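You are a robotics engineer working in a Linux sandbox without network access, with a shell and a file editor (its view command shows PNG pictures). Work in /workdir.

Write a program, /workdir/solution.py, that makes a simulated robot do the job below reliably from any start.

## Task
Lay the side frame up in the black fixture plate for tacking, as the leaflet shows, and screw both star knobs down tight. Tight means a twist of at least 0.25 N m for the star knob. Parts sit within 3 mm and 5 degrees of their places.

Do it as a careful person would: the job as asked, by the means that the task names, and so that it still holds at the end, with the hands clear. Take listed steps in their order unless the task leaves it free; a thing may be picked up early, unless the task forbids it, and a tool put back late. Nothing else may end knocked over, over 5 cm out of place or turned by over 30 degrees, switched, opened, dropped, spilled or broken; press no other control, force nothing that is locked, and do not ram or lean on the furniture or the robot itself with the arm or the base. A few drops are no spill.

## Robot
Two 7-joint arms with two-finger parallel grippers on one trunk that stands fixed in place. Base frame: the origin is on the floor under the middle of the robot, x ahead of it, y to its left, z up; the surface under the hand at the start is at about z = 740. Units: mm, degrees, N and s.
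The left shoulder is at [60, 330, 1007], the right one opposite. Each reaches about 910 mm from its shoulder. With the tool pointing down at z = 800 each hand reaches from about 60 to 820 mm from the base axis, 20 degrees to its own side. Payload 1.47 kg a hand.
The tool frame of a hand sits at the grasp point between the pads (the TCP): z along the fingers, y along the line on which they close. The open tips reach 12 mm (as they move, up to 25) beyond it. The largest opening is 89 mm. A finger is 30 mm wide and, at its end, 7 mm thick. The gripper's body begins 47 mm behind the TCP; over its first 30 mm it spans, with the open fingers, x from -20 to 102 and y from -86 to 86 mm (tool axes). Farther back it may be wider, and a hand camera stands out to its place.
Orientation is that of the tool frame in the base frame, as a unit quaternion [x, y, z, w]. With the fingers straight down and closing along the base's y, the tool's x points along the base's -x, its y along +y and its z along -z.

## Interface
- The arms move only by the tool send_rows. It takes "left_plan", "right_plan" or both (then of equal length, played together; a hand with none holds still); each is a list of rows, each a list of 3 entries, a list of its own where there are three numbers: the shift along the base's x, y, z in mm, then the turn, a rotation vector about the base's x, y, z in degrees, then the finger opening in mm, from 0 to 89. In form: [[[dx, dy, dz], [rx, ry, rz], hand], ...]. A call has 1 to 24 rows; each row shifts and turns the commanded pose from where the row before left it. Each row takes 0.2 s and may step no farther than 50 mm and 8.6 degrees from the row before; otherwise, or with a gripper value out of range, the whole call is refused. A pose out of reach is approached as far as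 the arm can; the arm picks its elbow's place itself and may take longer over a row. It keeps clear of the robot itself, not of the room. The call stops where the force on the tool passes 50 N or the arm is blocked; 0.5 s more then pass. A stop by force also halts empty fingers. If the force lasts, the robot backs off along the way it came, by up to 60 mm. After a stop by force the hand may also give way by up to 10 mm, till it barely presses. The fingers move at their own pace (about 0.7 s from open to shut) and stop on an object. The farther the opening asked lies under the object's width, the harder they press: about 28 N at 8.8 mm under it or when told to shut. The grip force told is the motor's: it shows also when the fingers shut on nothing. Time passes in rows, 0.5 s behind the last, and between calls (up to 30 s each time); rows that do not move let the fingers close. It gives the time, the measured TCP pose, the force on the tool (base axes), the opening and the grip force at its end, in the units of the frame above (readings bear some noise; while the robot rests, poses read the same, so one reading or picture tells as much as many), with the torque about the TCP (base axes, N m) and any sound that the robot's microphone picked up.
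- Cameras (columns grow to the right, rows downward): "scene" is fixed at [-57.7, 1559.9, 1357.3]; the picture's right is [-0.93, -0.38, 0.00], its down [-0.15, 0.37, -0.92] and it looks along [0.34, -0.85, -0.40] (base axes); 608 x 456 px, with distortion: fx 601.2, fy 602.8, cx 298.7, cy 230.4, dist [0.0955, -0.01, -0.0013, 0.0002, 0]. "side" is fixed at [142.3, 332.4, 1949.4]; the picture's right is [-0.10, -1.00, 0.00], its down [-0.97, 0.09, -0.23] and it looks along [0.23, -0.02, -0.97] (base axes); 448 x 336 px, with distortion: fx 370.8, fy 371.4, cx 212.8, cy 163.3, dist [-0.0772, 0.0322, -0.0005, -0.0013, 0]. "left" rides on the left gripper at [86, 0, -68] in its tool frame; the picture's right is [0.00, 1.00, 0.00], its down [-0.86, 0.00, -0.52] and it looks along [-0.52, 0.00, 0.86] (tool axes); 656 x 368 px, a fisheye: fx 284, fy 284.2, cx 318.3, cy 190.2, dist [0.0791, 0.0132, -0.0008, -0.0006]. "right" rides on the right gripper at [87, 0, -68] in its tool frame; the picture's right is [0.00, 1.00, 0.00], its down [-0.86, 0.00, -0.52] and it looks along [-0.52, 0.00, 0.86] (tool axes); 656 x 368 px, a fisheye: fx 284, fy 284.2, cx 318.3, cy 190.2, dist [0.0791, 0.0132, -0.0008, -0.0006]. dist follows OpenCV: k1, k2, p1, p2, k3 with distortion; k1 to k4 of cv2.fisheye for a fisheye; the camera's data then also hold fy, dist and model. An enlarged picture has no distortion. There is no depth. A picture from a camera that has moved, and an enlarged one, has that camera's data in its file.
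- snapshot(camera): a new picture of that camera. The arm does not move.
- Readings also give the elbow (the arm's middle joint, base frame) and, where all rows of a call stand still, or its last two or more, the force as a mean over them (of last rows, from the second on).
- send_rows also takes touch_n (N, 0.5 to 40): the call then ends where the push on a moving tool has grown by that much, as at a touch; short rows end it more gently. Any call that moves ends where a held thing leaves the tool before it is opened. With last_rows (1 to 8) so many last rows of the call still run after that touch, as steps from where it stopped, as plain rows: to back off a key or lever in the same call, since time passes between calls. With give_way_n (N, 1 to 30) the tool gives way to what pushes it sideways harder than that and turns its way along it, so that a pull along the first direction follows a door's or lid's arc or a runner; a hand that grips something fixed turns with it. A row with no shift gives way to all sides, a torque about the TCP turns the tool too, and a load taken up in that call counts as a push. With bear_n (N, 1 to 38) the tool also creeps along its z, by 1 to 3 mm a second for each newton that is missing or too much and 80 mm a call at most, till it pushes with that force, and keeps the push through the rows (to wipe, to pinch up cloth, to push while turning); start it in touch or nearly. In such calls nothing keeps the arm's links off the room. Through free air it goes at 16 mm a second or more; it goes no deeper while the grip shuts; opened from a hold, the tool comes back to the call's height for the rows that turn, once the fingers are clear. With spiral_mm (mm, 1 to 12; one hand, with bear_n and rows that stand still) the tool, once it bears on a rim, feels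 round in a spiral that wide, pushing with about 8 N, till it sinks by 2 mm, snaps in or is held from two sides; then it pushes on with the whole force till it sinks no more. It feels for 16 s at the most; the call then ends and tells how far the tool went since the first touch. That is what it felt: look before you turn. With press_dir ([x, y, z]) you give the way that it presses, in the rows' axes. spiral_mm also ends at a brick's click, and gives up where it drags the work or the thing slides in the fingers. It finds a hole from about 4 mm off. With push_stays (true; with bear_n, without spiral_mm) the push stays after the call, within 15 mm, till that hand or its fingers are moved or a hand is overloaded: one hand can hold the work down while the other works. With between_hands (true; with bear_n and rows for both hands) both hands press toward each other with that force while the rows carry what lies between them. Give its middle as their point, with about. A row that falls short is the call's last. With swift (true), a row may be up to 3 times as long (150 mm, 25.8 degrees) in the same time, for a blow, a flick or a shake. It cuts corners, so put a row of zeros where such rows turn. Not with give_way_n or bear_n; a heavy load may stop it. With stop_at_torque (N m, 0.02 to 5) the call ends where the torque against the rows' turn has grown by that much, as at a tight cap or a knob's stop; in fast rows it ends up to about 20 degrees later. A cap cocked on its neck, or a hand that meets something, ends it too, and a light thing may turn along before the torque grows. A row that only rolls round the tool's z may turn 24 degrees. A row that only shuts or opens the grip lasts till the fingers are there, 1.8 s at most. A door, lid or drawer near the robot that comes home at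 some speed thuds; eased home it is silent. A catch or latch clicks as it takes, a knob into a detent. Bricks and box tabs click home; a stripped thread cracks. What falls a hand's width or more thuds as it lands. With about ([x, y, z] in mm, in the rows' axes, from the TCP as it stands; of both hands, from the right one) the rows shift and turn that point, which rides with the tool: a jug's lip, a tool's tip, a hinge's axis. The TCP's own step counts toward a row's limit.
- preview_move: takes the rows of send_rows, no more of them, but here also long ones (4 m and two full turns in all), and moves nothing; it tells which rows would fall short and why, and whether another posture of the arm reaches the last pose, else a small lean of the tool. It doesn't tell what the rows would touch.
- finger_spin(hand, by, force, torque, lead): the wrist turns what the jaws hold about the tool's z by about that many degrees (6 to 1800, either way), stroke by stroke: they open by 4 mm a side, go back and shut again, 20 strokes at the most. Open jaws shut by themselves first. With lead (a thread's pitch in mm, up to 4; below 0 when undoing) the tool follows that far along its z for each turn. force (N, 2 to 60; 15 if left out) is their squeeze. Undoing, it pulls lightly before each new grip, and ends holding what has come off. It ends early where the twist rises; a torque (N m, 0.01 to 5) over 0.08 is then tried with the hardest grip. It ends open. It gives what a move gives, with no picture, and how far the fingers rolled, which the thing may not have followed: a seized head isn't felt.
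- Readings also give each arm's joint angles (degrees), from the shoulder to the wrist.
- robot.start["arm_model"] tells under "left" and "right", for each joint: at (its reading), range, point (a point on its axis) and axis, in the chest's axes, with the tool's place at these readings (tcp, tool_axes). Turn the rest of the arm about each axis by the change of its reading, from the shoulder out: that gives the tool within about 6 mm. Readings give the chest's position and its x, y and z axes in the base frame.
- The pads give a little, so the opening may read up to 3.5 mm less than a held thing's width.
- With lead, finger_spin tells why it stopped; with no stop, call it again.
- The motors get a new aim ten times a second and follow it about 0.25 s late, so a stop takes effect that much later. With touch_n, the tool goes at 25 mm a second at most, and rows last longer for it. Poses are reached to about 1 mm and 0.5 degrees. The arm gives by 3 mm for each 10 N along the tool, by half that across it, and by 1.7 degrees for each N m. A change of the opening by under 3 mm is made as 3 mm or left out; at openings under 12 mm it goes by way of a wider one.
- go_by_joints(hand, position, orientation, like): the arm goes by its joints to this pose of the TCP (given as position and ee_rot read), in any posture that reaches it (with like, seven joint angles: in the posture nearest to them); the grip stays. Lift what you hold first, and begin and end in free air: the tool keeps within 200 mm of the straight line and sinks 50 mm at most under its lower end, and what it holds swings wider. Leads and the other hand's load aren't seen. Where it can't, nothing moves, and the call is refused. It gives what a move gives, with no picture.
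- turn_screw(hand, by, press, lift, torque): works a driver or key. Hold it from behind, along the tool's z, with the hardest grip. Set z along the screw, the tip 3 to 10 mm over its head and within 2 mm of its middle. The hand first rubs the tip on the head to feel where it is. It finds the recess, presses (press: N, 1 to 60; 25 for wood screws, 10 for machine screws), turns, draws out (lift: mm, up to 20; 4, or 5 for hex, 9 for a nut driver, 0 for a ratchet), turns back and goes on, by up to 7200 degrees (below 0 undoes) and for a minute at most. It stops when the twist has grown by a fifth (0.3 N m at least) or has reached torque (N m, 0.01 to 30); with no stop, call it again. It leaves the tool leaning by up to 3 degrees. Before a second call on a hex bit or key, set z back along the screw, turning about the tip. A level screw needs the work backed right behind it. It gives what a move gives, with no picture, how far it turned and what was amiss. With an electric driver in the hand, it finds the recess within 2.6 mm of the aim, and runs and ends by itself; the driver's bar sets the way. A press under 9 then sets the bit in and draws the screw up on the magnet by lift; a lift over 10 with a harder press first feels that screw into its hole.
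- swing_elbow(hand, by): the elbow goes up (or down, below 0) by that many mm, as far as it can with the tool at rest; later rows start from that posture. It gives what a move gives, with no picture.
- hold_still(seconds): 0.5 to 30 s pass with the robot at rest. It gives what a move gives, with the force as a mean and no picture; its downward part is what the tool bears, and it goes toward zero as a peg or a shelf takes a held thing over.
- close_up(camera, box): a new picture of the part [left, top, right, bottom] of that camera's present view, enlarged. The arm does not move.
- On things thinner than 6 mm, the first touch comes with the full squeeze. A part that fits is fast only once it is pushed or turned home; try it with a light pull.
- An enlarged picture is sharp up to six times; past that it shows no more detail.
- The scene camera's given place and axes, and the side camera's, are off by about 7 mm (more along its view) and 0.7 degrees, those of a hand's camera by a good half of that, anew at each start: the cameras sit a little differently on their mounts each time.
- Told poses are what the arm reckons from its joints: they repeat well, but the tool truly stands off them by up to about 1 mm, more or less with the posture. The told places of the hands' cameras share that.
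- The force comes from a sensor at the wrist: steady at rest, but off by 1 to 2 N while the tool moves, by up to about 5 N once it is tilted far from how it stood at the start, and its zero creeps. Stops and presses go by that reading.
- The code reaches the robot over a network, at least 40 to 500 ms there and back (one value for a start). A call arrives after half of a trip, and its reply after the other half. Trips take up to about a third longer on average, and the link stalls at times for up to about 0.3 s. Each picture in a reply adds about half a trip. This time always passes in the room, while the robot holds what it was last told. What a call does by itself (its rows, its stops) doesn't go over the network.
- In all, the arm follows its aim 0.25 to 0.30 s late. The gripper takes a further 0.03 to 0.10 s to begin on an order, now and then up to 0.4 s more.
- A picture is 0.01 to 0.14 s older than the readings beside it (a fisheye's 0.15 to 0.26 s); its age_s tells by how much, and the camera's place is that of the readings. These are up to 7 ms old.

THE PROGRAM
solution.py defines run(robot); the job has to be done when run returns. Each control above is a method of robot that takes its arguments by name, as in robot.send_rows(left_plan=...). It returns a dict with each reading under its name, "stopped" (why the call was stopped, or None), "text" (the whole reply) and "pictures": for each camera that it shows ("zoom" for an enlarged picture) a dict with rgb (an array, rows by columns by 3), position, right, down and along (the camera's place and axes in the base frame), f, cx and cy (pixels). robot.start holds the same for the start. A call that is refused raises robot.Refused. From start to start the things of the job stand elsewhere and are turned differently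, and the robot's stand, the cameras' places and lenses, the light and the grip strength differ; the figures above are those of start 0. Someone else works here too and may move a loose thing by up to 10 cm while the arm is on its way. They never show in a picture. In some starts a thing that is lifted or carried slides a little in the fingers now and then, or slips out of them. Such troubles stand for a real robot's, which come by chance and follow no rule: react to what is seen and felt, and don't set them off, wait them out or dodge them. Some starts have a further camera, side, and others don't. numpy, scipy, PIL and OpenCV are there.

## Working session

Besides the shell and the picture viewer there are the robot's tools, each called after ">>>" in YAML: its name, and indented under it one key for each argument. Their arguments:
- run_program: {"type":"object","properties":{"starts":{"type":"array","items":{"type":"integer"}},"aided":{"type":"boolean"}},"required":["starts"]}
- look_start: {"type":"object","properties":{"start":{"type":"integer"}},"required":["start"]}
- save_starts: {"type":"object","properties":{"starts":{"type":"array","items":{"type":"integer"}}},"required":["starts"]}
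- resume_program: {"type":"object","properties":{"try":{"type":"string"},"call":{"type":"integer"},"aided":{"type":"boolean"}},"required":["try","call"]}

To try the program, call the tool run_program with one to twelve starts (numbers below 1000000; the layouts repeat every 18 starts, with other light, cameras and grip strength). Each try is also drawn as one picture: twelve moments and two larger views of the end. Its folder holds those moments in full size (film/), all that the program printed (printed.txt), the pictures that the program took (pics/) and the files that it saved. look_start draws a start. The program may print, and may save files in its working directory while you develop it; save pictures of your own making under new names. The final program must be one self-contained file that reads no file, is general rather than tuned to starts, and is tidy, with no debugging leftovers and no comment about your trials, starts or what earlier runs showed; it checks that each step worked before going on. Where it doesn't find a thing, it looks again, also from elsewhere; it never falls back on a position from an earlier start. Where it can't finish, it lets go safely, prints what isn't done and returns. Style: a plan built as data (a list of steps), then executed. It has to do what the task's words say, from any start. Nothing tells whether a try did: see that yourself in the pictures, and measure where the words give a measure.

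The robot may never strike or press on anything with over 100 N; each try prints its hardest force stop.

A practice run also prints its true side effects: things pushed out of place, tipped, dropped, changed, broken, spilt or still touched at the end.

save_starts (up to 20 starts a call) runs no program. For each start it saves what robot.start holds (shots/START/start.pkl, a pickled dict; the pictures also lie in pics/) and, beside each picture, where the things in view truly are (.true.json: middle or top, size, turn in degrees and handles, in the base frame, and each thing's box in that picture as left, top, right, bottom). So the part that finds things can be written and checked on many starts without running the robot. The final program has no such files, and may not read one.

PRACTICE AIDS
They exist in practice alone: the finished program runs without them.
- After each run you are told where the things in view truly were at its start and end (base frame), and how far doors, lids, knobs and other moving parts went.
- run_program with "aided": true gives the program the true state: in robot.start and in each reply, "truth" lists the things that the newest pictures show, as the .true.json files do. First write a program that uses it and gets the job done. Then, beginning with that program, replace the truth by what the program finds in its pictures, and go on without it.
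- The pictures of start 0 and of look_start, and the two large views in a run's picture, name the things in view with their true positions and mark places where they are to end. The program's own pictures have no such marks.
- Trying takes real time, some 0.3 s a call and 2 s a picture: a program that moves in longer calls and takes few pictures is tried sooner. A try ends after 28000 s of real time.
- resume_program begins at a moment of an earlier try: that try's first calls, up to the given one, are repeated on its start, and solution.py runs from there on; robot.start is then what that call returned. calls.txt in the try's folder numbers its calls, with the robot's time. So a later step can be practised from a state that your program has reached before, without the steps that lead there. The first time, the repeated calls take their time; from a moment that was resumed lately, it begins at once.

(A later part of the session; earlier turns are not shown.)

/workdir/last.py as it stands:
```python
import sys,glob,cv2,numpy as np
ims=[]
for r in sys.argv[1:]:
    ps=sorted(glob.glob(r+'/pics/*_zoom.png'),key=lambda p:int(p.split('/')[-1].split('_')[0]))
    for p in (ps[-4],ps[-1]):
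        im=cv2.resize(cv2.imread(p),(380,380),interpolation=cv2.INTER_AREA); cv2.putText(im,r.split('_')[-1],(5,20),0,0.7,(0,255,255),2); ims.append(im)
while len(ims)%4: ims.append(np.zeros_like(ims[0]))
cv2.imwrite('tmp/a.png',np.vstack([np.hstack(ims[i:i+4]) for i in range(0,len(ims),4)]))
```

View /workdir/tmp/a.png

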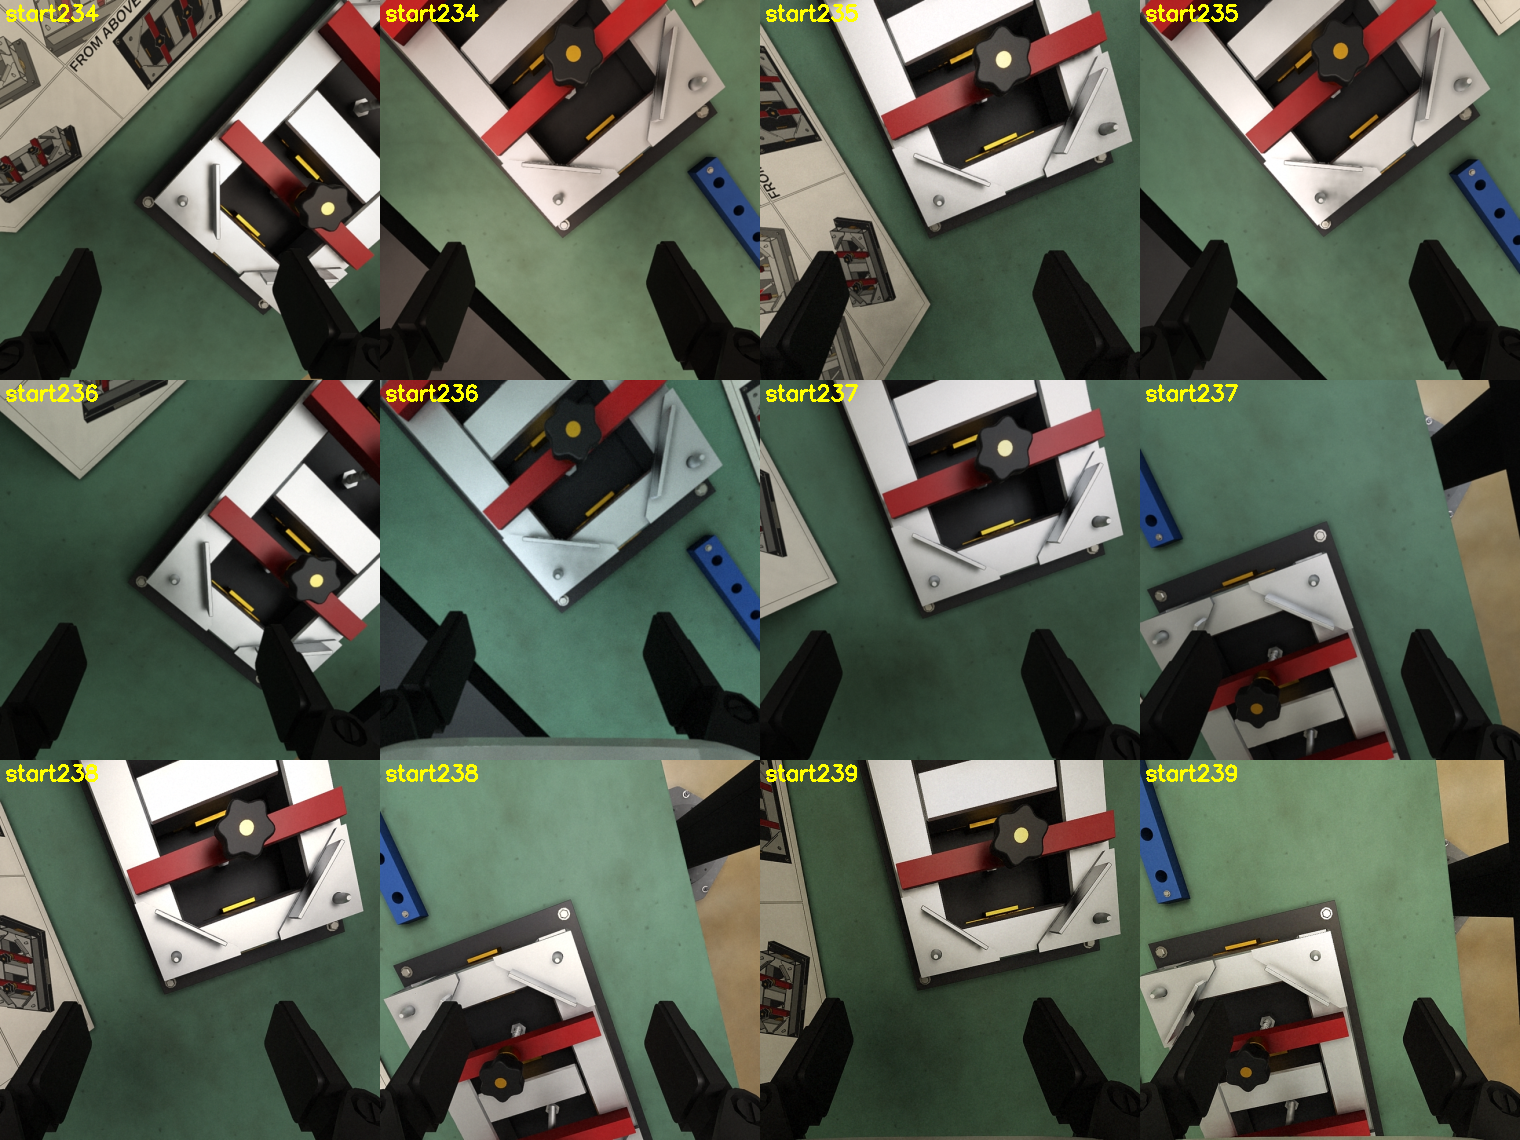

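>>> run_program:
  starts: [240,241,242,243,244,245]

```text
start 240: the program ran to its end; ended at 1550 s after 645 calls; force stops 0; side effects: none; picture: runs/052_start240/film.png
truly, at the start (base frame, mm): locating pin middle [589.0, 113.0, 782.0], turned -92.0 degrees; corner gusset middle [265.0, 488.0, 751.0], turned -33.0 degrees; locating pin middle [411.0, -275.0, 782.0], turned 119.0 degrees; corner gusset middle [391.0, 506.0, 751.0], turned -74.0 degrees; locating pin middle [554.0, 26.0, 782.0], turned 60.0 degrees; corner gusset middle [584.0, 496.0, 751.0], turned 178.0 degrees; locating pin middle [580.0, -233.0, 782.0], turned 95.0 degrees; corner gusset middle [279.0, 247.0, 751.0], turned -131.0 degrees; short cross tube middle [282.0, -7.0, 760.0], turned -5.0 degrees; short cross tube middle [314.0, -129.0, 760.0], turned 9.0 degrees; short cross tube middle [321.0, -226.0, 760.0], turned 141.0 degrees; drilled rail middle [402.0, 603.0, 760.0], turned 1.0 degrees; clamp bar middle [423.0, -88.0, 747.0], turned -95.0 degrees; thrust collar middle [486.0, 520.0, 746.0], turned 107.0 degrees; drilled rail middle [446.0, 785.0, 760.0], turned 139.0 degrees; clamp bar middle [469.0, -86.0, 747.0], turned -90.0 degrees
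truly, at the end (base frame, mm): locating pin middle [535.0, 111.0, 789.0], turned -97.0 degrees; corner gusset middle [516.0, 130.0, 824.0], turned -90.0 degrees; locating pin middle [375.0, 390.0, 789.0], turned -171.0 degrees; corner gusset middle [516.0, 371.0, 824.0], turned 0.0 degrees; locating pin middle [535.0, 391.0, 789.0], turned 105.0 degrees; corner gusset middle [396.0, 370.0, 824.0], turned 90.0 degrees; locating pin middle [375.0, 111.0, 789.0], turned 107.0 degrees; corner gusset middle [396.0, 131.0, 824.0], turned 180.0 degrees; short cross tube middle [456.0, 250.0, 793.0], turned 0.0 degrees; short cross tube middle [456.0, 110.0, 793.0], turned 0.0 degrees; short cross tube middle [456.0, 390.0, 793.0], turned -180.0 degrees; drilled rail middle [536.0, 251.0, 793.0], turned -90.0 degrees; clamp bar middle [454.0, 189.0, 820.0], turned 1.0 degrees; thrust collar middle [455.0, 312.0, 833.0], turned 76.0 degrees; drilled rail middle [376.0, 250.0, 793.0], turned 90.0 degrees; clamp bar middle [454.0, 313.0, 820.0], turned -1.0 degrees
gusset (80, -140): the gusset is no longer where it was
clamp bar (0, -62): the clamp bar slipped out of the fingers

start 241: the program ran to its end; ended at 1431 s after 618 calls; force stops 0; side effects: none; picture: runs/052_start241/film.png
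truly, at the start (base frame, mm): locating pin middle [607.0, -104.0, 782.0], turned -140.0 degrees; corner gusset middle [276.0, 517.0, 751.0], turned 77.0 degrees; locating pin middle [498.0, -71.0, 782.0], turned 20.0 degrees; corner gusset middle [380.0, 529.0, 751.0], turned -91.0 degrees; locating pin middle [230.0, -216.0, 782.0], turned 137.0 degrees; corner gusset middle [557.0, 497.0, 751.0], turned -142.0 degrees; locating pin middle [473.0, -174.0, 782.0], turned -130.0 degrees; corner gusset middle [266.0, 259.0, 751.0], turned 2.0 degrees; short cross tube middle [323.0, -20.0, 760.0], turned 7.0 degrees; short cross tube middle [281.0, -146.0, 760.0], turned 9.0 degrees; short cross tube middle [375.0, -271.0, 760.0], turned 167.0 degrees; drilled rail middle [397.0, 608.0, 760.0], turned 0.0 degrees; clamp bar middle [419.0, -64.0, 747.0], turned -93.0 degrees; thrust collar middle [227.0, 400.0, 746.0], turned 128.0 degrees; drilled rail middle [448.0, 726.0, 760.0], turned -1.0 degrees; clamp bar middle [622.0, 35.0, 747.0], turned -91.0 degrees
truly, at the end (base frame, mm): locating pin middle [375.0, 110.0, 789.0], turned -136.0 degrees; corner gusset middle [516.0, 369.0, 824.0], turned 0.0 degrees; locating pin middle [535.0, 110.0, 789.0], turned 38.0 degrees; corner gusset middle [516.0, 130.0, 824.0], turned -90.0 degrees; locating pin middle [535.0, 390.0, 789.0], turned -144.0 degrees; corner gusset middle [395.0, 369.0, 824.0], turned 90.0 degrees; locating pin middle [375.0, 390.0, 789.0], turned -72.0 degrees; corner gusset middle [394.0, 129.0, 824.0], turned 180.0 degrees; short cross tube middle [456.0, 250.0, 793.0], turned 1.0 degrees; short cross tube middle [456.0, 110.0, 793.0], turned 0.0 degrees; short cross tube middle [455.0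, 390.0, 793.0], turned -180.0 degrees; drilled rail middle [536.0, 250.0, 793.0], turned -90.0 degrees; clamp bar middle [456.0, 312.0, 820.0], turned 0.0 degrees; thrust collar middle [455.0, 188.0, 833.0], turned 84.0 degrees; drilled rail middle [374.0, 249.0, 793.0], turned -90.0 degrees; clamp bar middle [456.0, 188.0, 820.0], turned 0.0 degrees
rail (80, 0): the rail is no longer where it was

start 242: the program ran to its end; ended at 1485 s after 651 calls; force stops 0; side effects: none; picture: runs/052_start242/film.png
truly, at the start (base frame, mm): locating pin middle [656.0, -193.0, 782.0], turned -115.0 degrees; corner gusset middle [381.0, 414.0, 751.0], turned -111.0 degrees; locating pin middle [569.0, -50.0, 782.0], turned -14.0 degrees; corner gusset middle [491.0, 460.0, 751.0], turned -93.0 degrees; locating pin middle [616.0, -18.0, 782.0], turned 52.0 degrees; corner gusset middle [602.0, 454.0, 751.0], turned -83.0 degrees; locating pin middle [691.0, 22.0, 782.0], turned -54.0 degrees; corner gusset middle [358.0, 194.0, 751.0], turned -48.0 degrees; short cross tube middle [391.0, -47.0, 760.0], turned 27.0 degrees; short cross tube middle [398.0, -163.0, 760.0], turned -15.0 degrees; short cross tube middle [424.0, -254.0, 760.0], turned 19.0 degrees; drilled rail middle [505.0, 560.0, 760.0], turned 0.0 degrees; clamp bar middle [522.0, -111.0, 747.0], turned -89.0 degrees; thrust collar middle [386.0, 284.0, 746.0], turned 95.0 degrees; drilled rail middle [471.0, 738.0, 760.0], turned -43.0 degrees; clamp bar middle [675.0, -264.0, 747.0], turned 11.0 degrees
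truly, at the end (base frame, mm): locating pin middle [475.0, 60.0, 789.0], turned -90.0 degrees; corner gusset middle [615.0, 80.0, 824.0], turned -90.0 degrees; locating pin middle [635.0, 60.0, 789.0], turned 1.0 degrees; corner gusset middle [495.0, 321.0, 824.0], turned 90.0 degrees; locating pin middle [635.0, 340.0, 789.0], turned 79.0 degrees; corner gusset middle [495.0, 80.0, 824.0], turned 180.0 degrees; locating pin middle [475.0, 340.0, 789.0], turned -19.0 degrees; corner gusset middle [615.0, 321.0, 824.0], turned 0.0 degrees; short cross tube middle [555.0, 341.0, 793.0], turned 0.0 degrees; short cross tube middle [555.0, 200.0, 793.0], turned 0.0 degrees; short cross tube middle [555.0, 60.0, 793.0], turned 0.0 degrees; drilled rail middle [635.0, 200.0, 793.0], turned -90.0 degrees; clamp bar middle [556.0, 262.0, 820.0], turned 0.0 degrees; thrust collar middle [555.0, 139.0, 833.0], turned 98.0 degrees; drilled rail middle [474.0, 200.0, 793.0], turned -90.0 degrees; clamp bar middle [556.0, 139.0, 820.0], turned 0.0 degrees
cross tube (0, 140): the cross tube is no longer where it was
cross tube (0, 140): the cross tube slipped out of the fingers
clamp bar (0, -62): the clamp bar is no longer where it was

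start 243: the program ran to its end; ended at 1412 s after 681 calls; force stops 0; side effects: none; picture: runs/052_start243/film.png
truly, at the start (base frame, mm): locating pin middle [685.0, -74.0, 782.0], turned -112.0 degrees; corner gusset middle [324.0, 416.0, 751.0], turned 110.0 degrees; locating pin middle [655.0, -262.0, 782.0], turned 173.0 degrees; corner gusset middle [452.0, 417.0, 751.0], turned 25.0 degrees; locating pin middle [665.0, 48.0, 782.0], turned -159.0 degrees; corner gusset middle [595.0, 411.0, 751.0], turned 105.0 degrees; locating pin middle [660.0, -153.0, 782.0], turned -48.0 degrees; corner gusset middle [321.0, 198.0, 751.0], turned -33.0 degrees; short cross tube middle [358.0, -52.0, 760.0], turned 103.0 degrees; short cross tube middle [339.0, -179.0, 760.0], turned -23.0 degrees; short cross tube middle [346.0, -320.0, 760.0], turned -149.0 degrees; drilled rail middle [420.0, 534.0, 760.0], turned -5.0 degrees; clamp bar middle [444.0, -140.0, 747.0], turned -82.0 degrees; thrust collar middle [261.0, 312.0, 746.0], turned -172.0 degrees; drilled rail middle [607.0, 665.0, 760.0], turned 178.0 degrees; clamp bar middle [520.0, -208.0, 747.0], turned -84.0 degrees
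truly, at the end (base frame, mm): locating pin middle [585.0, 10.0, 789.0], turned -111.0 degrees; corner gusset middle [445.0, 270.0, 824.0], turned 90.0 degrees; locating pin middle [425.0, 11.0, 789.0], turned -159.0 degrees; corner gusset middle [566.0, 30.0, 824.0], turned -90.0 degrees; locating pin middle [585.0, 290.0, 789.0], turned -147.0 degrees; corner gusset middle [445.0, 30.0, 824.0], turned 180.0 degrees; locating pin middle [425.0, 290.0, 789.0], turned 9.0 degrees; corner gusset middle [566.0, 270.0, 824.0], turned 0.0 degrees; short cross tube middle [506.0, 10.0, 793.0], turned -180.0 degrees; short cross tube middle [506.0, 290.0, 793.0], turned 0.0 degrees; short cross tube middle [506.0, 150.0, 793.0], turned 0.0 degrees; drilled rail middle [425.0, 151.0, 793.0], turned -90.0 degrees; clamp bar middle [505.0, 212.0, 820.0], turned 0.0 degrees; thrust collar middle [506.0, 89.0, 833.0], turned 173.0 degrees; drilled rail middle [586.0, 150.0, 793.0], turned 90.0 degrees; clamp bar middle [504.0, 88.0, 820.0], turned 0.0 degrees
pin (-80, 140): the pin slipped out of the fingers
gusset (80, 140): the gusset slipped out of the fingers

start 244: the program ran to its end; ended at 2090 s after 889 calls; force stops 0; side effects: none; picture: runs/052_start244/film.png
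truly, at the start (base frame, mm): locating pin middle [421.0, -11.0, 782.0], turned 36.0 degrees; corner gusset middle [264.0, 480.0, 751.0], turned -91.0 degrees; locating pin middle [212.0, -148.0, 782.0], turned 69.0 degrees; corner gusset middle [419.0, 434.0, 751.0], turned 7.0 degrees; locating pin middle [589.0, -4.0, 782.0], turned 25.0 degrees; corner gusset middle [550.0, 460.0, 751.0], turned 126.0 degrees; locating pin middle [654.0, -102.0, 782.0], turned 53.0 degrees; corner gusset middle [289.0, 234.0, 751.0], turned 10.0 degrees; short cross tube middle [269.0, -35.0, 760.0], turned -176.0 degrees; short cross tube middle [312.0, -113.0, 760.0], turned -6.0 degrees; short cross tube middle [366.0, -213.0, 760.0], turned -8.0 degrees; drilled rail middle [430.0, 592.0, 760.0], turned -10.0 degrees; clamp bar middle [377.0, -291.0, 747.0], turned -168.0 degrees; thrust collar middle [281.0, 148.0, 746.0], turned -109.0 degrees; drilled rail middle [377.0, 726.0, 760.0], turned -14.0 degrees; clamp bar middle [479.0, -140.0, 747.0], turned -90.0 degrees
truly, at the end (base frame, mm): locating pin middle [375.0, 340.0, 789.0], turned 120.0 degrees; corner gusset middle [395.0, 80.0, 824.0], turned 180.0 degrees; locating pin middle [535.0, 341.0, 789.0], turned 135.0 degrees; corner gusset middle [516.0, 321.0, 824.0], turned 0.0 degrees; locating pin middle [535.0, 60.0, 789.0], turned 16.0 degrees; corner gusset middle [516.0, 80.0, 824.0], turned -90.0 degrees; locating pin middle [375.0, 60.0, 789.0], turned 89.0 degrees; corner gusset middle [396.0, 319.0, 824.0], turned 90.0 degrees; short cross tube middle [455.0, 60.0, 793.0], turned 180.0 degrees; short cross tube middle [455.0, 200.0, 793.0], turned 0.0 degrees; short cross tube middle [456.0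, 340.0, 793.0], turned 0.0 degrees; drilled rail middle [536.0, 200.0, 793.0], turned -90.0 degrees; clamp bar middle [455.0, 262.0, 820.0], turned 180.0 degrees; thrust collar middle [455.0, 262.0, 833.0], turned -78.0 degrees; drilled rail middle [375.0, 200.0, 793.0], turned -90.0 degrees; clamp bar middle [456.0, 138.0, 820.0], turned 0.0 degrees
pin (80, 140): the pin slipped out of the fingers
pin (-80, -140): the pin slipped out of the fingers
pin (-80, -140): the pin slipped out of the fingers
clamp bar (0, 62): the clamp bar slipped out of the fingers

start 245: the program ran to its end; ended at 1200 s after 590 calls; force stops 0; side effects: none; picture: runs/052_start245/film.png
truly, at the start (base frame, mm): locating pin middle [350.0, -265.0, 782.0], turned 64.0 degrees; corner gusset middle [294.0, 447.0, 751.0], turned 178.0 degrees; locating pin middle [603.0, -29.0, 782.0], turned 31.0 degrees; corner gusset middle [428.0, 438.0, 751.0], turned -117.0 degrees; locating pin middle [623.0, -102.0, 782.0], turned -84.0 degrees; corner gusset middle [676.0, 329.0, 751.0], turned -94.0 degrees; locating pin middle [584.0, 40.0, 782.0], turned 17.0 degrees; corner gusset middle [258.0, 114.0, 751.0], turned -5.0 degrees; short cross tube middle [304.0, -111.0, 760.0], turned 4.0 degrees; short cross tube middle [315.0, -177.0, 760.0], turned -6.0 degrees; short cross tube middle [349.0, -378.0, 760.0], turned 115.0 degrees; drilled rail middle [395.0, 536.0, 760.0], turned 3.0 degrees; clamp bar middle [636.0, -333.0, 747.0], turned 169.0 degrees; thrust collar middle [256.0, 272.0, 746.0], turned -1.0 degrees; drilled rail middle [383.0, 655.0, 760.0], turned -169.0 degrees; clamp bar middle [440.0, -240.0, 747.0], turned -86.0 degrees
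truly, at the end (base frame, mm): locating pin middle [535.0, 10.0, 789.0], turned 95.0 degrees; corner gusset middle [395.0, 270.0, 824.0], turned 90.0 degrees; locating pin middle [535.0, 290.0, 789.0], turned 62.0 degrees; corner gusset middle [515.0, 30.0, 824.0], turned -90.0 degrees; locating pin middle [375.0, 10.0, 789.0], turned -105.0 degrees; corner gusset middle [395.0, 30.0, 824.0], turned 180.0 degrees; locating pin middle [374.0, 290.0, 789.0], turned 45.0 degrees; corner gusset middle [515.0, 270.0, 824.0], turned 0.0 degrees; short cross tube middle [455.0, 150.0, 793.0], turned 0.0 degrees; short cross tube middle [455.0, 290.0, 793.0], turned 0.0 degrees; short cross tube middle [455.0, 10.0, 793.0], turned -180.0 degrees; drilled rail middle [535.0, 149.0, 793.0], turned -90.0 degrees; clamp bar middle [454.0, 89.0, 820.0], turned 178.0 degrees; thrust collar middle [455.0, 88.0, 833.0], turned -30.0 degrees; drilled rail middle [374.0, 149.0, 793.0], turned 90.0 degrees; clamp bar middle [454.0, 212.0, 820.0], turned 0.0 degrees
```

```bash
cd /workdir; python3 last.py runs/052*; md5sum solution.py runs/052_start245/solution.py runs/051_start234/solution.py; grep -n "Stopped\|print(" solution.py
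```

```text
2e197d20667709bfea81ea828ee19ada  solution.py
2e197d20667709bfea81ea828ee19ada  runs/052_start245/solution.py
2e197d20667709bfea81ea828ee19ada  runs/051_start234/solution.py
1973:            print(f"{step}: {trouble}")
1998:        print(f"Stopped: {trouble}. Not done:", ", ".join(map(str, dict.fromkeys(job.to_do))))
```

View /workdir/tmp/a.png

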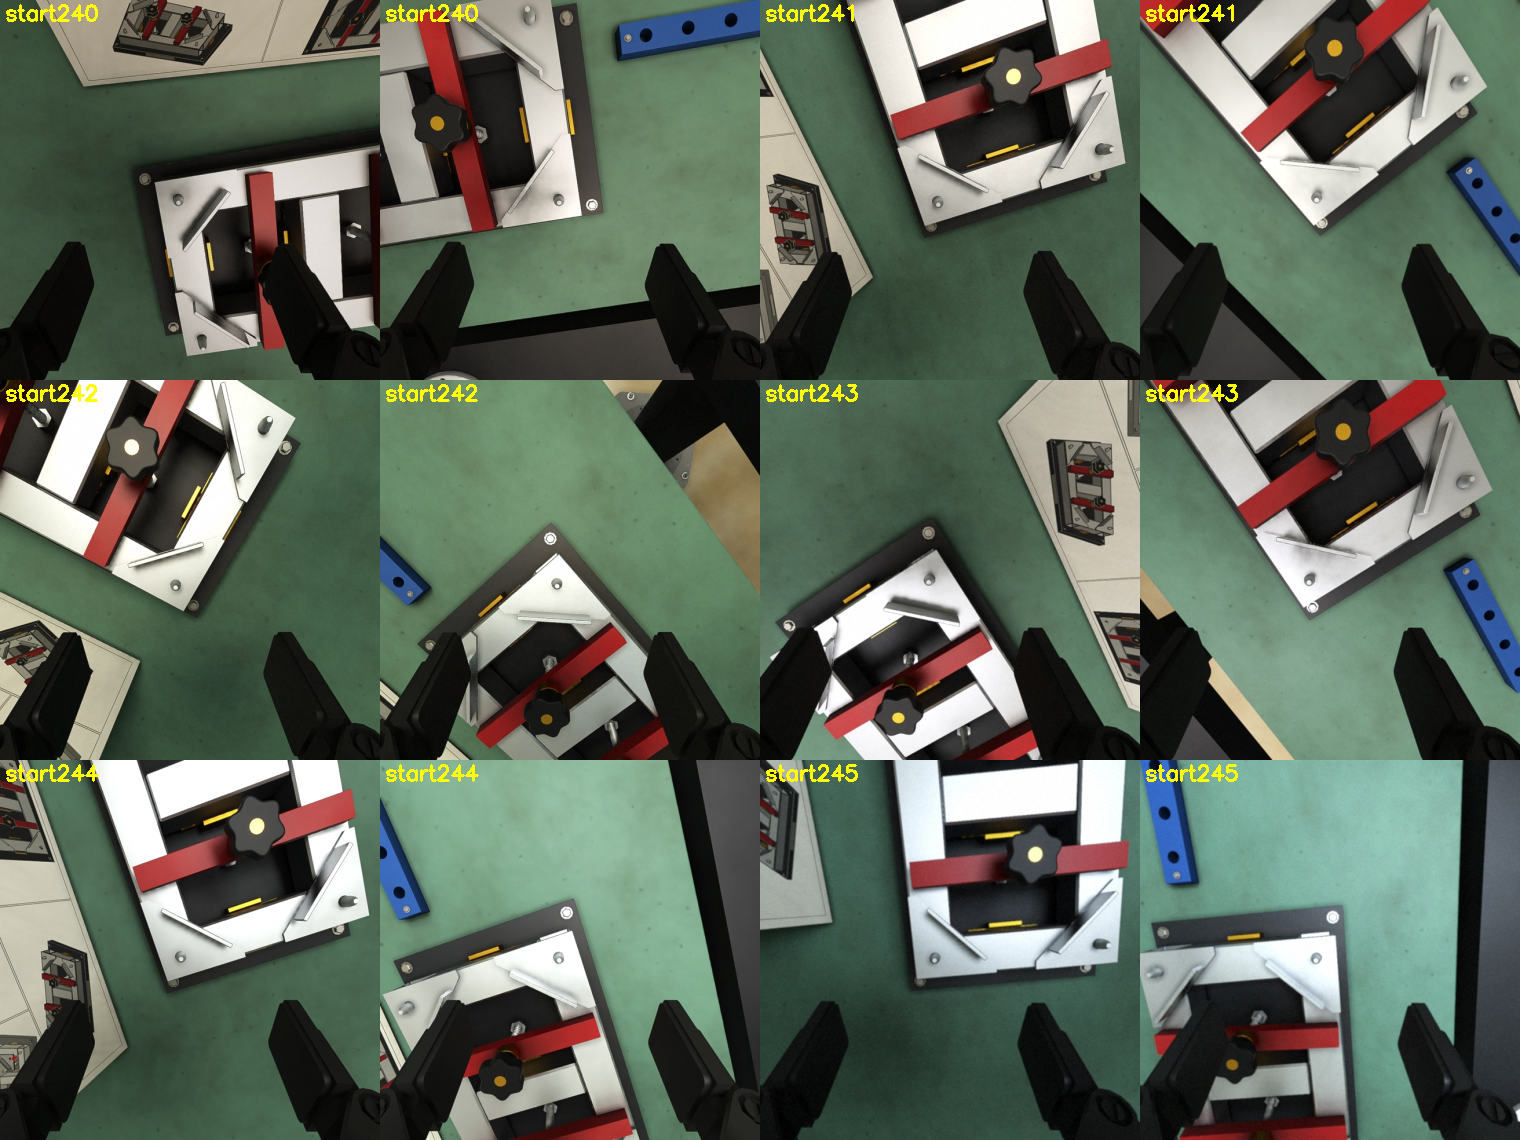

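View /workdir/runs/052_start240/film.png

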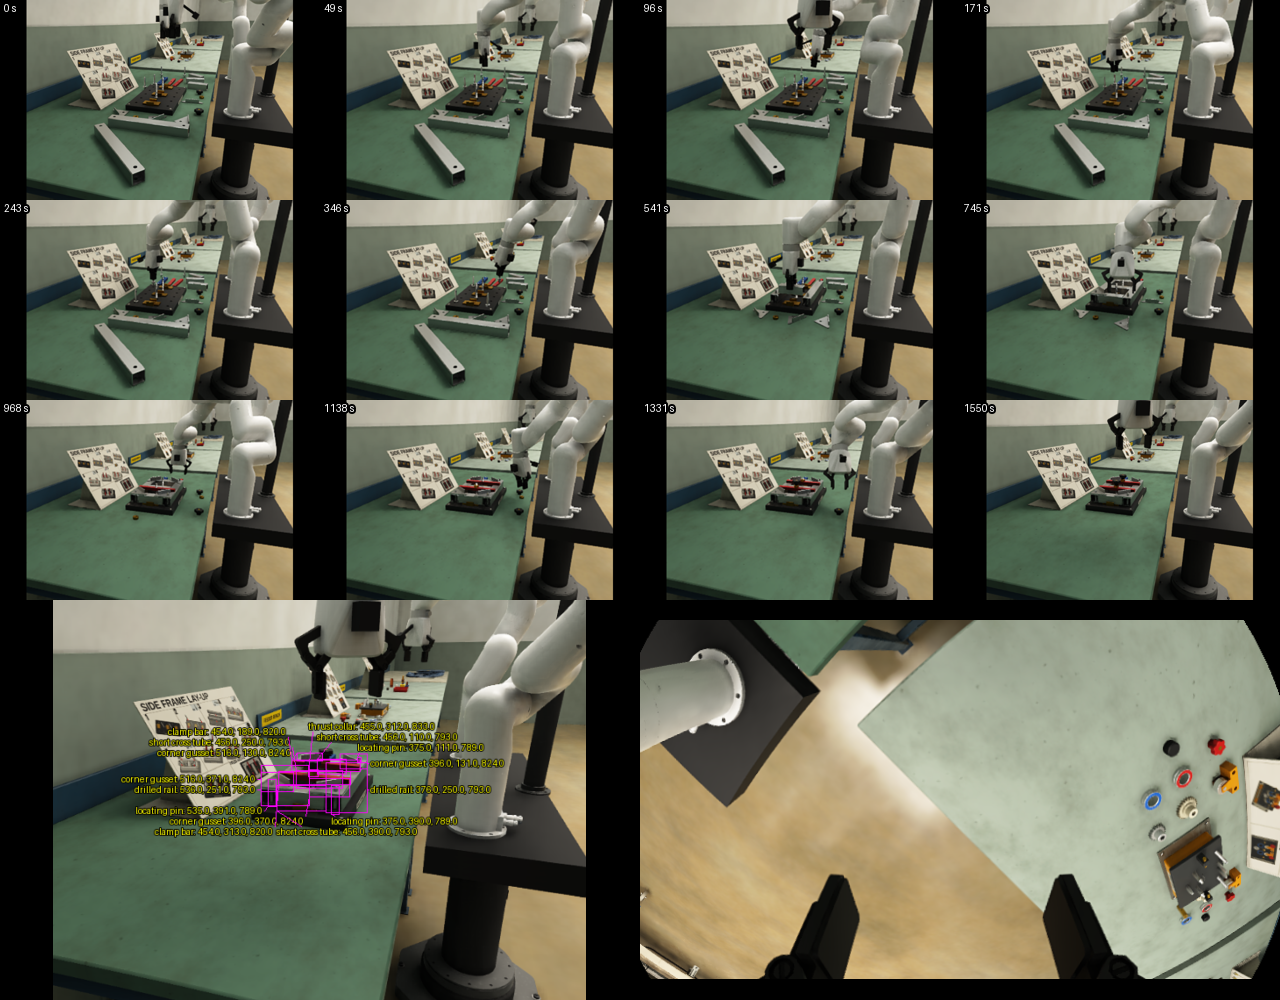

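```bash
cd /workdir; grep -n -i "debug\|trial\|todo\|truth\|open(\|pickle\|imwrite\|earlier\|practice\|inject\|\bstarts\b\|TRACE" solution.py; sed -n 1,30p solution.py; sed -n 1470,1999p solution.py | head -290
```

```text
367:    def trace(self, edges):
376:        pixels, normals, shown = self.trace(edges)
390:        _, normals, shown = self.trace(moved(poses[len(poses) // 2], edges))
449:    shown = np.array([view.trace(edges)[2] for view in views])
565:        return view.trace(moved(pose, shape.edges))[2].mean() * unit(view.pose[:3, 3] - pose[:3, 3])[2]
1721:            earlier = list(takewhile(lambda other: other.part.shape is not thing.shape, PLAN))
1723:            if near and step in earlier and not thing.tipped:
1724:                gone = [other for other in self.bench.loose if other.shape in {done.part.shape for done in earlier}]
1725:                later = self.ease(thing, gone, self.built(earlier))
"""Lays the side frame up in the fixture plate and screws both star knobs down.

The hand cameras are calibrated on the plate and survey the bench. Then the steps
of PLAN are carried out: each part is looked at closely, gripped, felt home and
checked by eye, and each knob is turned till its twist reads tight. A part that
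cannot be taken to its place directly is first set down elsewhere; one that has
been moved or has fallen is searched for, and the frame is taken apart again as
far as is needed to get it back. Units: mm, degrees, N.
"""
from collections import Counter
from contextlib import suppress
from dataclasses import dataclass, replace
from functools import cached_property, lru_cache
from itertools import islice, product, takewhile

import cv2
import numpy as np
from scipy import ndimage
from scipy.optimize import least_squares
from scipy.spatial import ConvexHull
from scipy.spatial.transform import Rotation

BENCH = 740.0
THREAD_PITCH = 1.5
TIGHT = 0.38  # N m; the task asks for 0.25


class Trouble(Exception):
    """A step did not work; it may be tried again."""

                    yield Move(DRAG + length / 10, hand, thing, None, reach, reach, opening, seat)
                    break


# ---------------------------------------------------------------- the job

# Where the cameras look, in the plate's frame: x, y, yaw from the arm's bearing, tilt.
CALIBRATION = {
    "left": [(60, 130, 310, 0), (-60, 130, 220, 10), (0, 0, 180, 31), (-60, -130, 140, 10), (60, -130, 50, 0)],
    "right": [(50, -140, 310, 0), (-60, 0, 200, 25), (-60, -140, 140, 10), (0, -60, 50, 0)]}
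# Points of the bench to look at, in the plate's frame; the right hand takes their mirror images.
SURVEY = [(-170, 150), (-120, 480), (140, 430)]
SECOND_SURVEY = [(120, 100), (-200, 0), (-200, 320), (0, 300), (-150, 620), (100, 620), (280, 330)]
# The sides from which a missing part is looked for: yaw from the arm's bearing, tilt.
FROM_AFAR = [(290, 20), (180, 31), (70, 20)]
FROM_NEAR = [(60, 0), (180, 31), (180, 0), (300, 0)]
# Where parts are set down: least and most distance from the shoulder, least distance from the bench's edges.
# The first zone is for tipped parts, which call for a tilted hand.
ZONES = [(340, 540, 80), (290, 640, 50), (270, 715, 20)]
# Where a pin is tried round its hole, one spot after the other; if it were rubbed about, it would swing in the fingers.
PROBES = [(0, 0), (2.4, 0), (-2.4, 0), (1.2, 2), (-1.2, -2), (1.2, -2), (-1.2, 2), (4.8, 0), (-4.8, 0)]
INSIDE = (80, 140, 70)  # how far the room within the frame reaches from the plate's origin
PATIENCE = 5000  # seconds, after which no further search is begun


class Scout:
    """Finds things with the hand cameras, and keeps the list of them."""

    def __init__(self, robot):
        self.left, self.right = self.hands = [Hand(robot, "left"), Hand(robot, "right")]
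        self.working = self.right
        self.bench = Bench(self.hands)
        self.plates = {}  # the plate's pose as each hand reckons it

    def use(self, hand):
        """Only one hand at a time is over the middle of the bench."""
        if self.working is not hand:
            self.working.park(self.bench.relief())
            self.working = hand
        return hand

    def look_down(self, hand, point, away, twist=180, tilt=31):
        yaw = hand.chain.polar(np.array(point))[0] + twist
        return self.use(hand).look_at(point, away, self.bench.relief(), yaw, tilt)

    def find_plate(self):
        """Looks for the plate till a view shows all three seats, so that one pose plainly stands out."""
        for x, y in ((500, 230), (550, 50), (500, 430), (400, 150)):
            views = [self.look_down(self.left, [x, y, BENCH], 460, 270)]
            peaks = candidates(views, PLATE, Chart([x - 300, y - 350], [x + 300, y + 350], 3))
            if peaks and peaks[0][0] > 1.2 * max([0.4] + [score for score, _ in peaks[1:]]):
                return fit(views, PLATE.edges, peaks[0][1], [14, 14, 0, 0, 0, 3]), views
        raise Trouble("the fixture plate was not found")

    def find_leaflet(self, views, behind):
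        """It stands behind the plate; its foot tells on which line, and the green beside it where on that line."""
        def green(pose):
            points = apply(pose @ SHEET, list(product(range(10, 80, 10), range(-210, 211, 5), [0])))
            return sum(look_up(view, view.clear * view.mask("green"), points).sum() for view in views)

        chart, sides = Chart(behind[:2] - [55, 550], behind[:2] + [230, 550], 3), list(FROM_AFAR)
        while not (peaks := candidates(views, LEAFLET, chart)):
            if not sides:
                raise Trouble("the leaflet was not found")
            views = views + [self.look_down(self.left, behind, 450, *sides.pop())]
        feet = [fit(views, LEAFLET.edges, pose, [10, 25, 0, 0, 0, 3]) for _, pose in peaks[:4]]
        foot = max(feet, key=lambda pose: support(views, LEAFLET.edges, pose)[0])
        return min((foot @ frame(y=y) for y in range(-200, 201, 4)), key=green)

    def survey(self):
        """Finds the plate, calibrates both hand cameras on it and lists all that stands on the bench."""
        for hand in self.hands:
            hand.straighten(self.bench.relief())
        pose, first = self.find_plate()
        plate, leaflet, seen = Thing(PLATE, pose), Thing(LEAFLET, frame(170) @ pose), []
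        self.bench.fixed += [plate, leaflet]  # till the leaflet is seen, the hands keep out from behind the plate
        for hand, views in ((self.left, first), (self.right, [])):
            views += [self.look_down(hand, apply(plate.pose, [x, y, 25]), 250, twist, tilt)
                      for x, y, twist, tilt in CALIBRATION[hand.side]]
            self.plates[hand], hand.mount = calibrate(views, plate.pose)
            if support(views, PLATE.edges, self.plates[hand])[0] < 0.5:
                raise Trouble(f"the {hand.side} camera's pictures of the plate do not agree")
            plate.pose = self.plates[self.left]
            seen += views + [self.look_down(hand, apply(plate.pose, [x, y * hand.chain.sense, 0]), 450)
                             for x, y in SURVEY]
        self.bench.map_outline(seen, plate.pose)
        leaflet.pose = self.find_leaflet(seen, leaflet.pose[:3, 3])
        self.bench.fixed += self.bench.find(seen, RACK, 1)
        self.take_stock(seen)
        self.search(fallen=False)

    def loose(self, part):
        return [thing for thing in self.bench.loose if thing.shape is part.shape]

    def missing(self):
        """How many parts of each kind are not accounted for."""
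        shapes = [thing.shape for thing in self.bench.fixed + self.bench.loose]
        counts = {part.shape: count - shapes.count(part.shape) for part, count in STOCK.items()}
        return {shape: count for shape, count in counts.items() if count}

    def strays(self):
        return [thing for thing in self.bench.loose if thing.tipped]

    def take_stock(self, views):
        """Lists the missing parts that these views show standing on the bench."""
        for shape, count in self.missing().items():
            self.bench.loose += self.bench.find(views, shape, count)

    def nearest_hand(self, point):
        return min(self.hands, key=lambda hand: abs(hand.chain.polar(point)[1] - 450) - 150 * (hand is self.working))

    def look_round(self, hand, point, away, sides):
        """Views of the point from several sides; the list of the things that stand there is brought up to date."""
        views = []
        for twist, tilt in sides:
            with suppress(Trouble):
                views.append(self.look_down(hand, point, away, twist, tilt))
        if len(views) < 2:
            raise Trouble(f"the {hand.side} hand cannot look round there")
        self.bench.strike_off(views)
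        self.take_stock(views)
        return views

    def identify(self, shape, spot):
        """Looks closely at something strange, and lists it if it is a thing of this shape."""
        views = self.look_round(self.nearest_hand(spot), spot, 230 + shape.radius, FROM_NEAR)
        thing = shape in self.missing() and self.bench.find_fallen(views, shape, spot)
        if thing:
            self.bench.loose.append(thing)

    def search(self, fallen=True):
        """Looks for the missing parts where they were last, and then all over the bench.

        It breaks off at a part that has fallen, since that may lie on the others; if the
        fingers have failed before, it first makes out what else lies there.
        """
        bench, visited, strays, thorough = self.bench, [], self.strays(), len(self.working.snags) > 1
        stops = [(self.nearest_hand(lead), np.r_[lead[:2], BENCH]) for lead in bench.leads[::-1]]
        stops += [(hand, apply(self.plates[self.left], [x, y * hand.chain.sense, 0]))
                  for hand in sorted(self.hands, key=lambda hand: hand is not self.working)
                  for x, y in SECOND_SURVEY + SURVEY]
        for hand, point in stops:
            if not self.missing() or self.strays() != strays or self.working.time > PATIENCE:
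                break
            with suppress(Trouble):
                views = self.look_round(hand, point, 370, FROM_AFAR)
                for shape in 2 * list(self.missing()) if fallen else ():
                    if shape in self.missing() and (thorough or self.strays() == strays):
                        spot = bench.strange_spot(views, shape, point, [at for seen, at in visited if seen is shape])
                        if spot is not None:
                            visited.append((shape, spot))
                            self.identify(shape, spot)
        if not self.missing() or self.strays() == strays:
            bench.leads.clear()

    def refit(self, view, thing, shift, weight=1.0):
        """Corrects the thing's pose by this view; it has this weight where it agrees with the last one."""
        pose = confirm(view, thing, shift)
        if pose is None:
            self.bench.forget(thing)
            self.bench.refuted.append(thing)
            raise Lost(f"the {thing.shape.name} is no longer where it was", thing.pose)
        thing.pose = between(thing.pose, pose, weight) if apart(thing.pose, pose) < 3.5 else pose

    def inspect(self, move):
        """Looks at a thing and its neighbours from above before reaching for it."""
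        thing, shape = move.thing, move.thing.shape
        view = self.use(move.hand).look_at(apply(thing.pose, [0, 0, shape.level]), 200 + 0.55 * shape.radius,
                                           self.bench.relief(), heading(thing.pose @ move.reach))
        self.refit(view, thing, 5)
        if thing.set_aside and shape.holes and not shows_holes([view], shape, thing.pose):
            self.bench.lose(thing)
            raise Trouble(f"the {shape.name} lies on its side")
        if self.bench.strike_off([view]):
            raise Trouble(f"something near the {shape.name} has been moved")

    def sight(self, hand, shape, seat):
        """The pose of the part that lies on or about this seat, or None."""
        for (turn, tilt), spread in zip(((0, 20), (90, 5), (-90, 5)), (4, 8, 12)):
            view = hand.look_at(apply(seat, [0, 0, shape.level]), 190 + 0.55 * shape.radius, self.bench.relief(),
                                heading(hand.pose) + turn, tilt)
            pose = fit([view], shape.edges, seat, leeway(shape, spread))
            if support([view], shape.edges, pose)[0] > 0.42:
                return pose
        return None


class Planner(Scout):
    """Chooses what to take next, with which hand and how."""

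    def move_to(self, thing, seats_for, step=None):
        relief = self.bench.relief(without=[thing])
        moves = [best_move(hand, thing, seats_for(hand), relief, step) for hand in self.hands]
        return cheapest(move and replace(move, cost=move.cost + 8 * (move.hand is self.right)) for move in moves)

    def direct_move(self, step, thing):
        if thing.tipped or thing.shape is not step.part.shape:
            return None
        return self.move_to(thing, lambda hand: alike(thing.shape, self.plates[hand] @ step.place), step)

    def built(self, steps):
        return [Thing(step.part.shape, self.plates[self.left] @ step.place) for step in steps]

    def free_seats(self, hand, thing):
        """Free places on the bench where this hand can take the thing with ease, the nearest first."""
        part, relief = HANDLING[thing.shape], self.bench.relief([thing] if thing.tipped else [], self.built(PLAN))
        points, grip = cloud(part.shape.solids) + [0, 0, 16], part.grips[0][1]
        spots = [frame(x, y, BENCH) for x, y in product(range(200, 860, 25), range(-500, 950, 25))]
        spots = sorted((spot for spot in spots if relief.lift(apply(spot, [[0, 0, 16]])) < 0),
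                       key=lambda spot: apart(spot, thing.pose))
        for near, far, margin in ZONES[not thing.tipped:]:
            seats = (spot @ frame(yaw=yaw) for spot in spots if near < hand.chain.polar(spot[:3, 3])[1] < far
                     for yaw in range(0, 360, 15 if part is RAILS else 30))
            seats = list(islice((
                seat for seat in seats if relief.lift(apply(seat, points)) < 0
                and all(within(self.bench.outline, corner) > margin for corner in apply(seat, part.shape.corners))
                and finger_room(part, seat @ grip, relief)[0] == 0 and can_work_at(hand, seat @ grip, relief)), 200))
            if len(seats) > 10:
                break
        return seats

    def aside_move(self, thing):
        """Sets a thing down where the left hand takes it with ease; a tipped one is first turned upright."""
        seats = lru_cache(lambda hand: self.free_seats(hand, thing))
        move = self.move_to(thing, lambda hand: seats(hand if thing.tipped else self.left))
        return cost_of(move) > DRAG and self.drag_move(thing) or move and replace(move, cost=move.cost + DETOUR)

    def drag_move(self, thing):
        """Slides a thing that the fingers cannot get round to where they can; a standing pin would topple.

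        A tipped thing is slid even if no place is better, since it may come to rest in another way.
        """
        def rated(move):
            ease = self.ease(replace(thing, pose=move.seat), [thing])
            return replace(move, cost=move.cost + (min(ease, DRAG) if thing.tipped else ease))

        if thing.shape is PIN and lean(thing.pose) < 30:
            return None
        moves = (move for hand in self.hands for move in drags(hand, thing, self.bench.relief(without=[thing])))
        move = cheapest(map(rated, islice(moves, 30)))
        return move if cost_of(move) < np.inf else None

    def ease(self, thing, without=(), adding=()):
        """The cost of taking the thing, if the bench were so changed."""
        relief = self.bench.relief([thing, *without], adding)
        return min(cost_of(next(picks(hand, thing, relief), None)) for hand in self.hands)

    def hemmed_in_later(self, step):
        """A part that is easy to take now, but will not be once the frame stands beside it."""
        plate = apply(self.plates[self.left], PLATE.solids[0][:4])[:, :2]
        for thing in self.bench.loose:
            earlier = list(takewhile(lambda other: other.part.shape is not thing.shape, PLAN))
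            near = max(within(plate, corner) for corner in apply(thing.pose, thing.shape.corners)) > -45
            if near and step in earlier and not thing.tipped:
                gone = [other for other in self.bench.loose if other.shape in {done.part.shape for done in earlier}]
                later = self.ease(thing, gone, self.built(earlier))
                if later > AWKWARD and self.ease(thing) < min(later - DETOUR, 2 * AWKWARD):
                    return thing
        return None

    def clearing_moves(self, thing):
        """Moves that set aside a neighbour of the thing, each with the cost of taking the thing afterwards."""
        for other in self.bench.loose:
            if 0 < apart(other.pose, thing.pose) < other.shape.radius + thing.shape.radius + 40:
                after = self.ease(thing, [other])
                move = after < self.ease(thing) - DETOUR and self.aside_move(other)
                if move:
                    yield replace(move, cost=move.cost + after)

    def choose(self, step, things):
        """The move that takes one of the things to the step's place, or else prepares that."""
        move = cheapest(self.direct_move(step, thing) for thing in things)
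        if cost_of(move) > AWKWARD:
            movable = [thing for thing in things if not thing.set_aside or not move and self.ease(thing) > AWKWARD]
            move = cheapest([move] + [self.aside_move(thing) for thing in movable])
        if cost_of(move) > AWKWARD + DETOUR:
            move = cheapest([move] + [other for thing in things for other in self.clearing_moves(thing)])
        return move

    def next_move(self, step):
        """What the frame would hem in comes first, then the step's own part."""
        hemmed_in = self.hemmed_in_later(step)
        return hemmed_in and self.aside_move(hemmed_in) or self.choose(step, self.loose(step.part))


class Job(Planner):
    """Carries the steps out."""

    def __init__(self, robot):
        super().__init__(robot)
```

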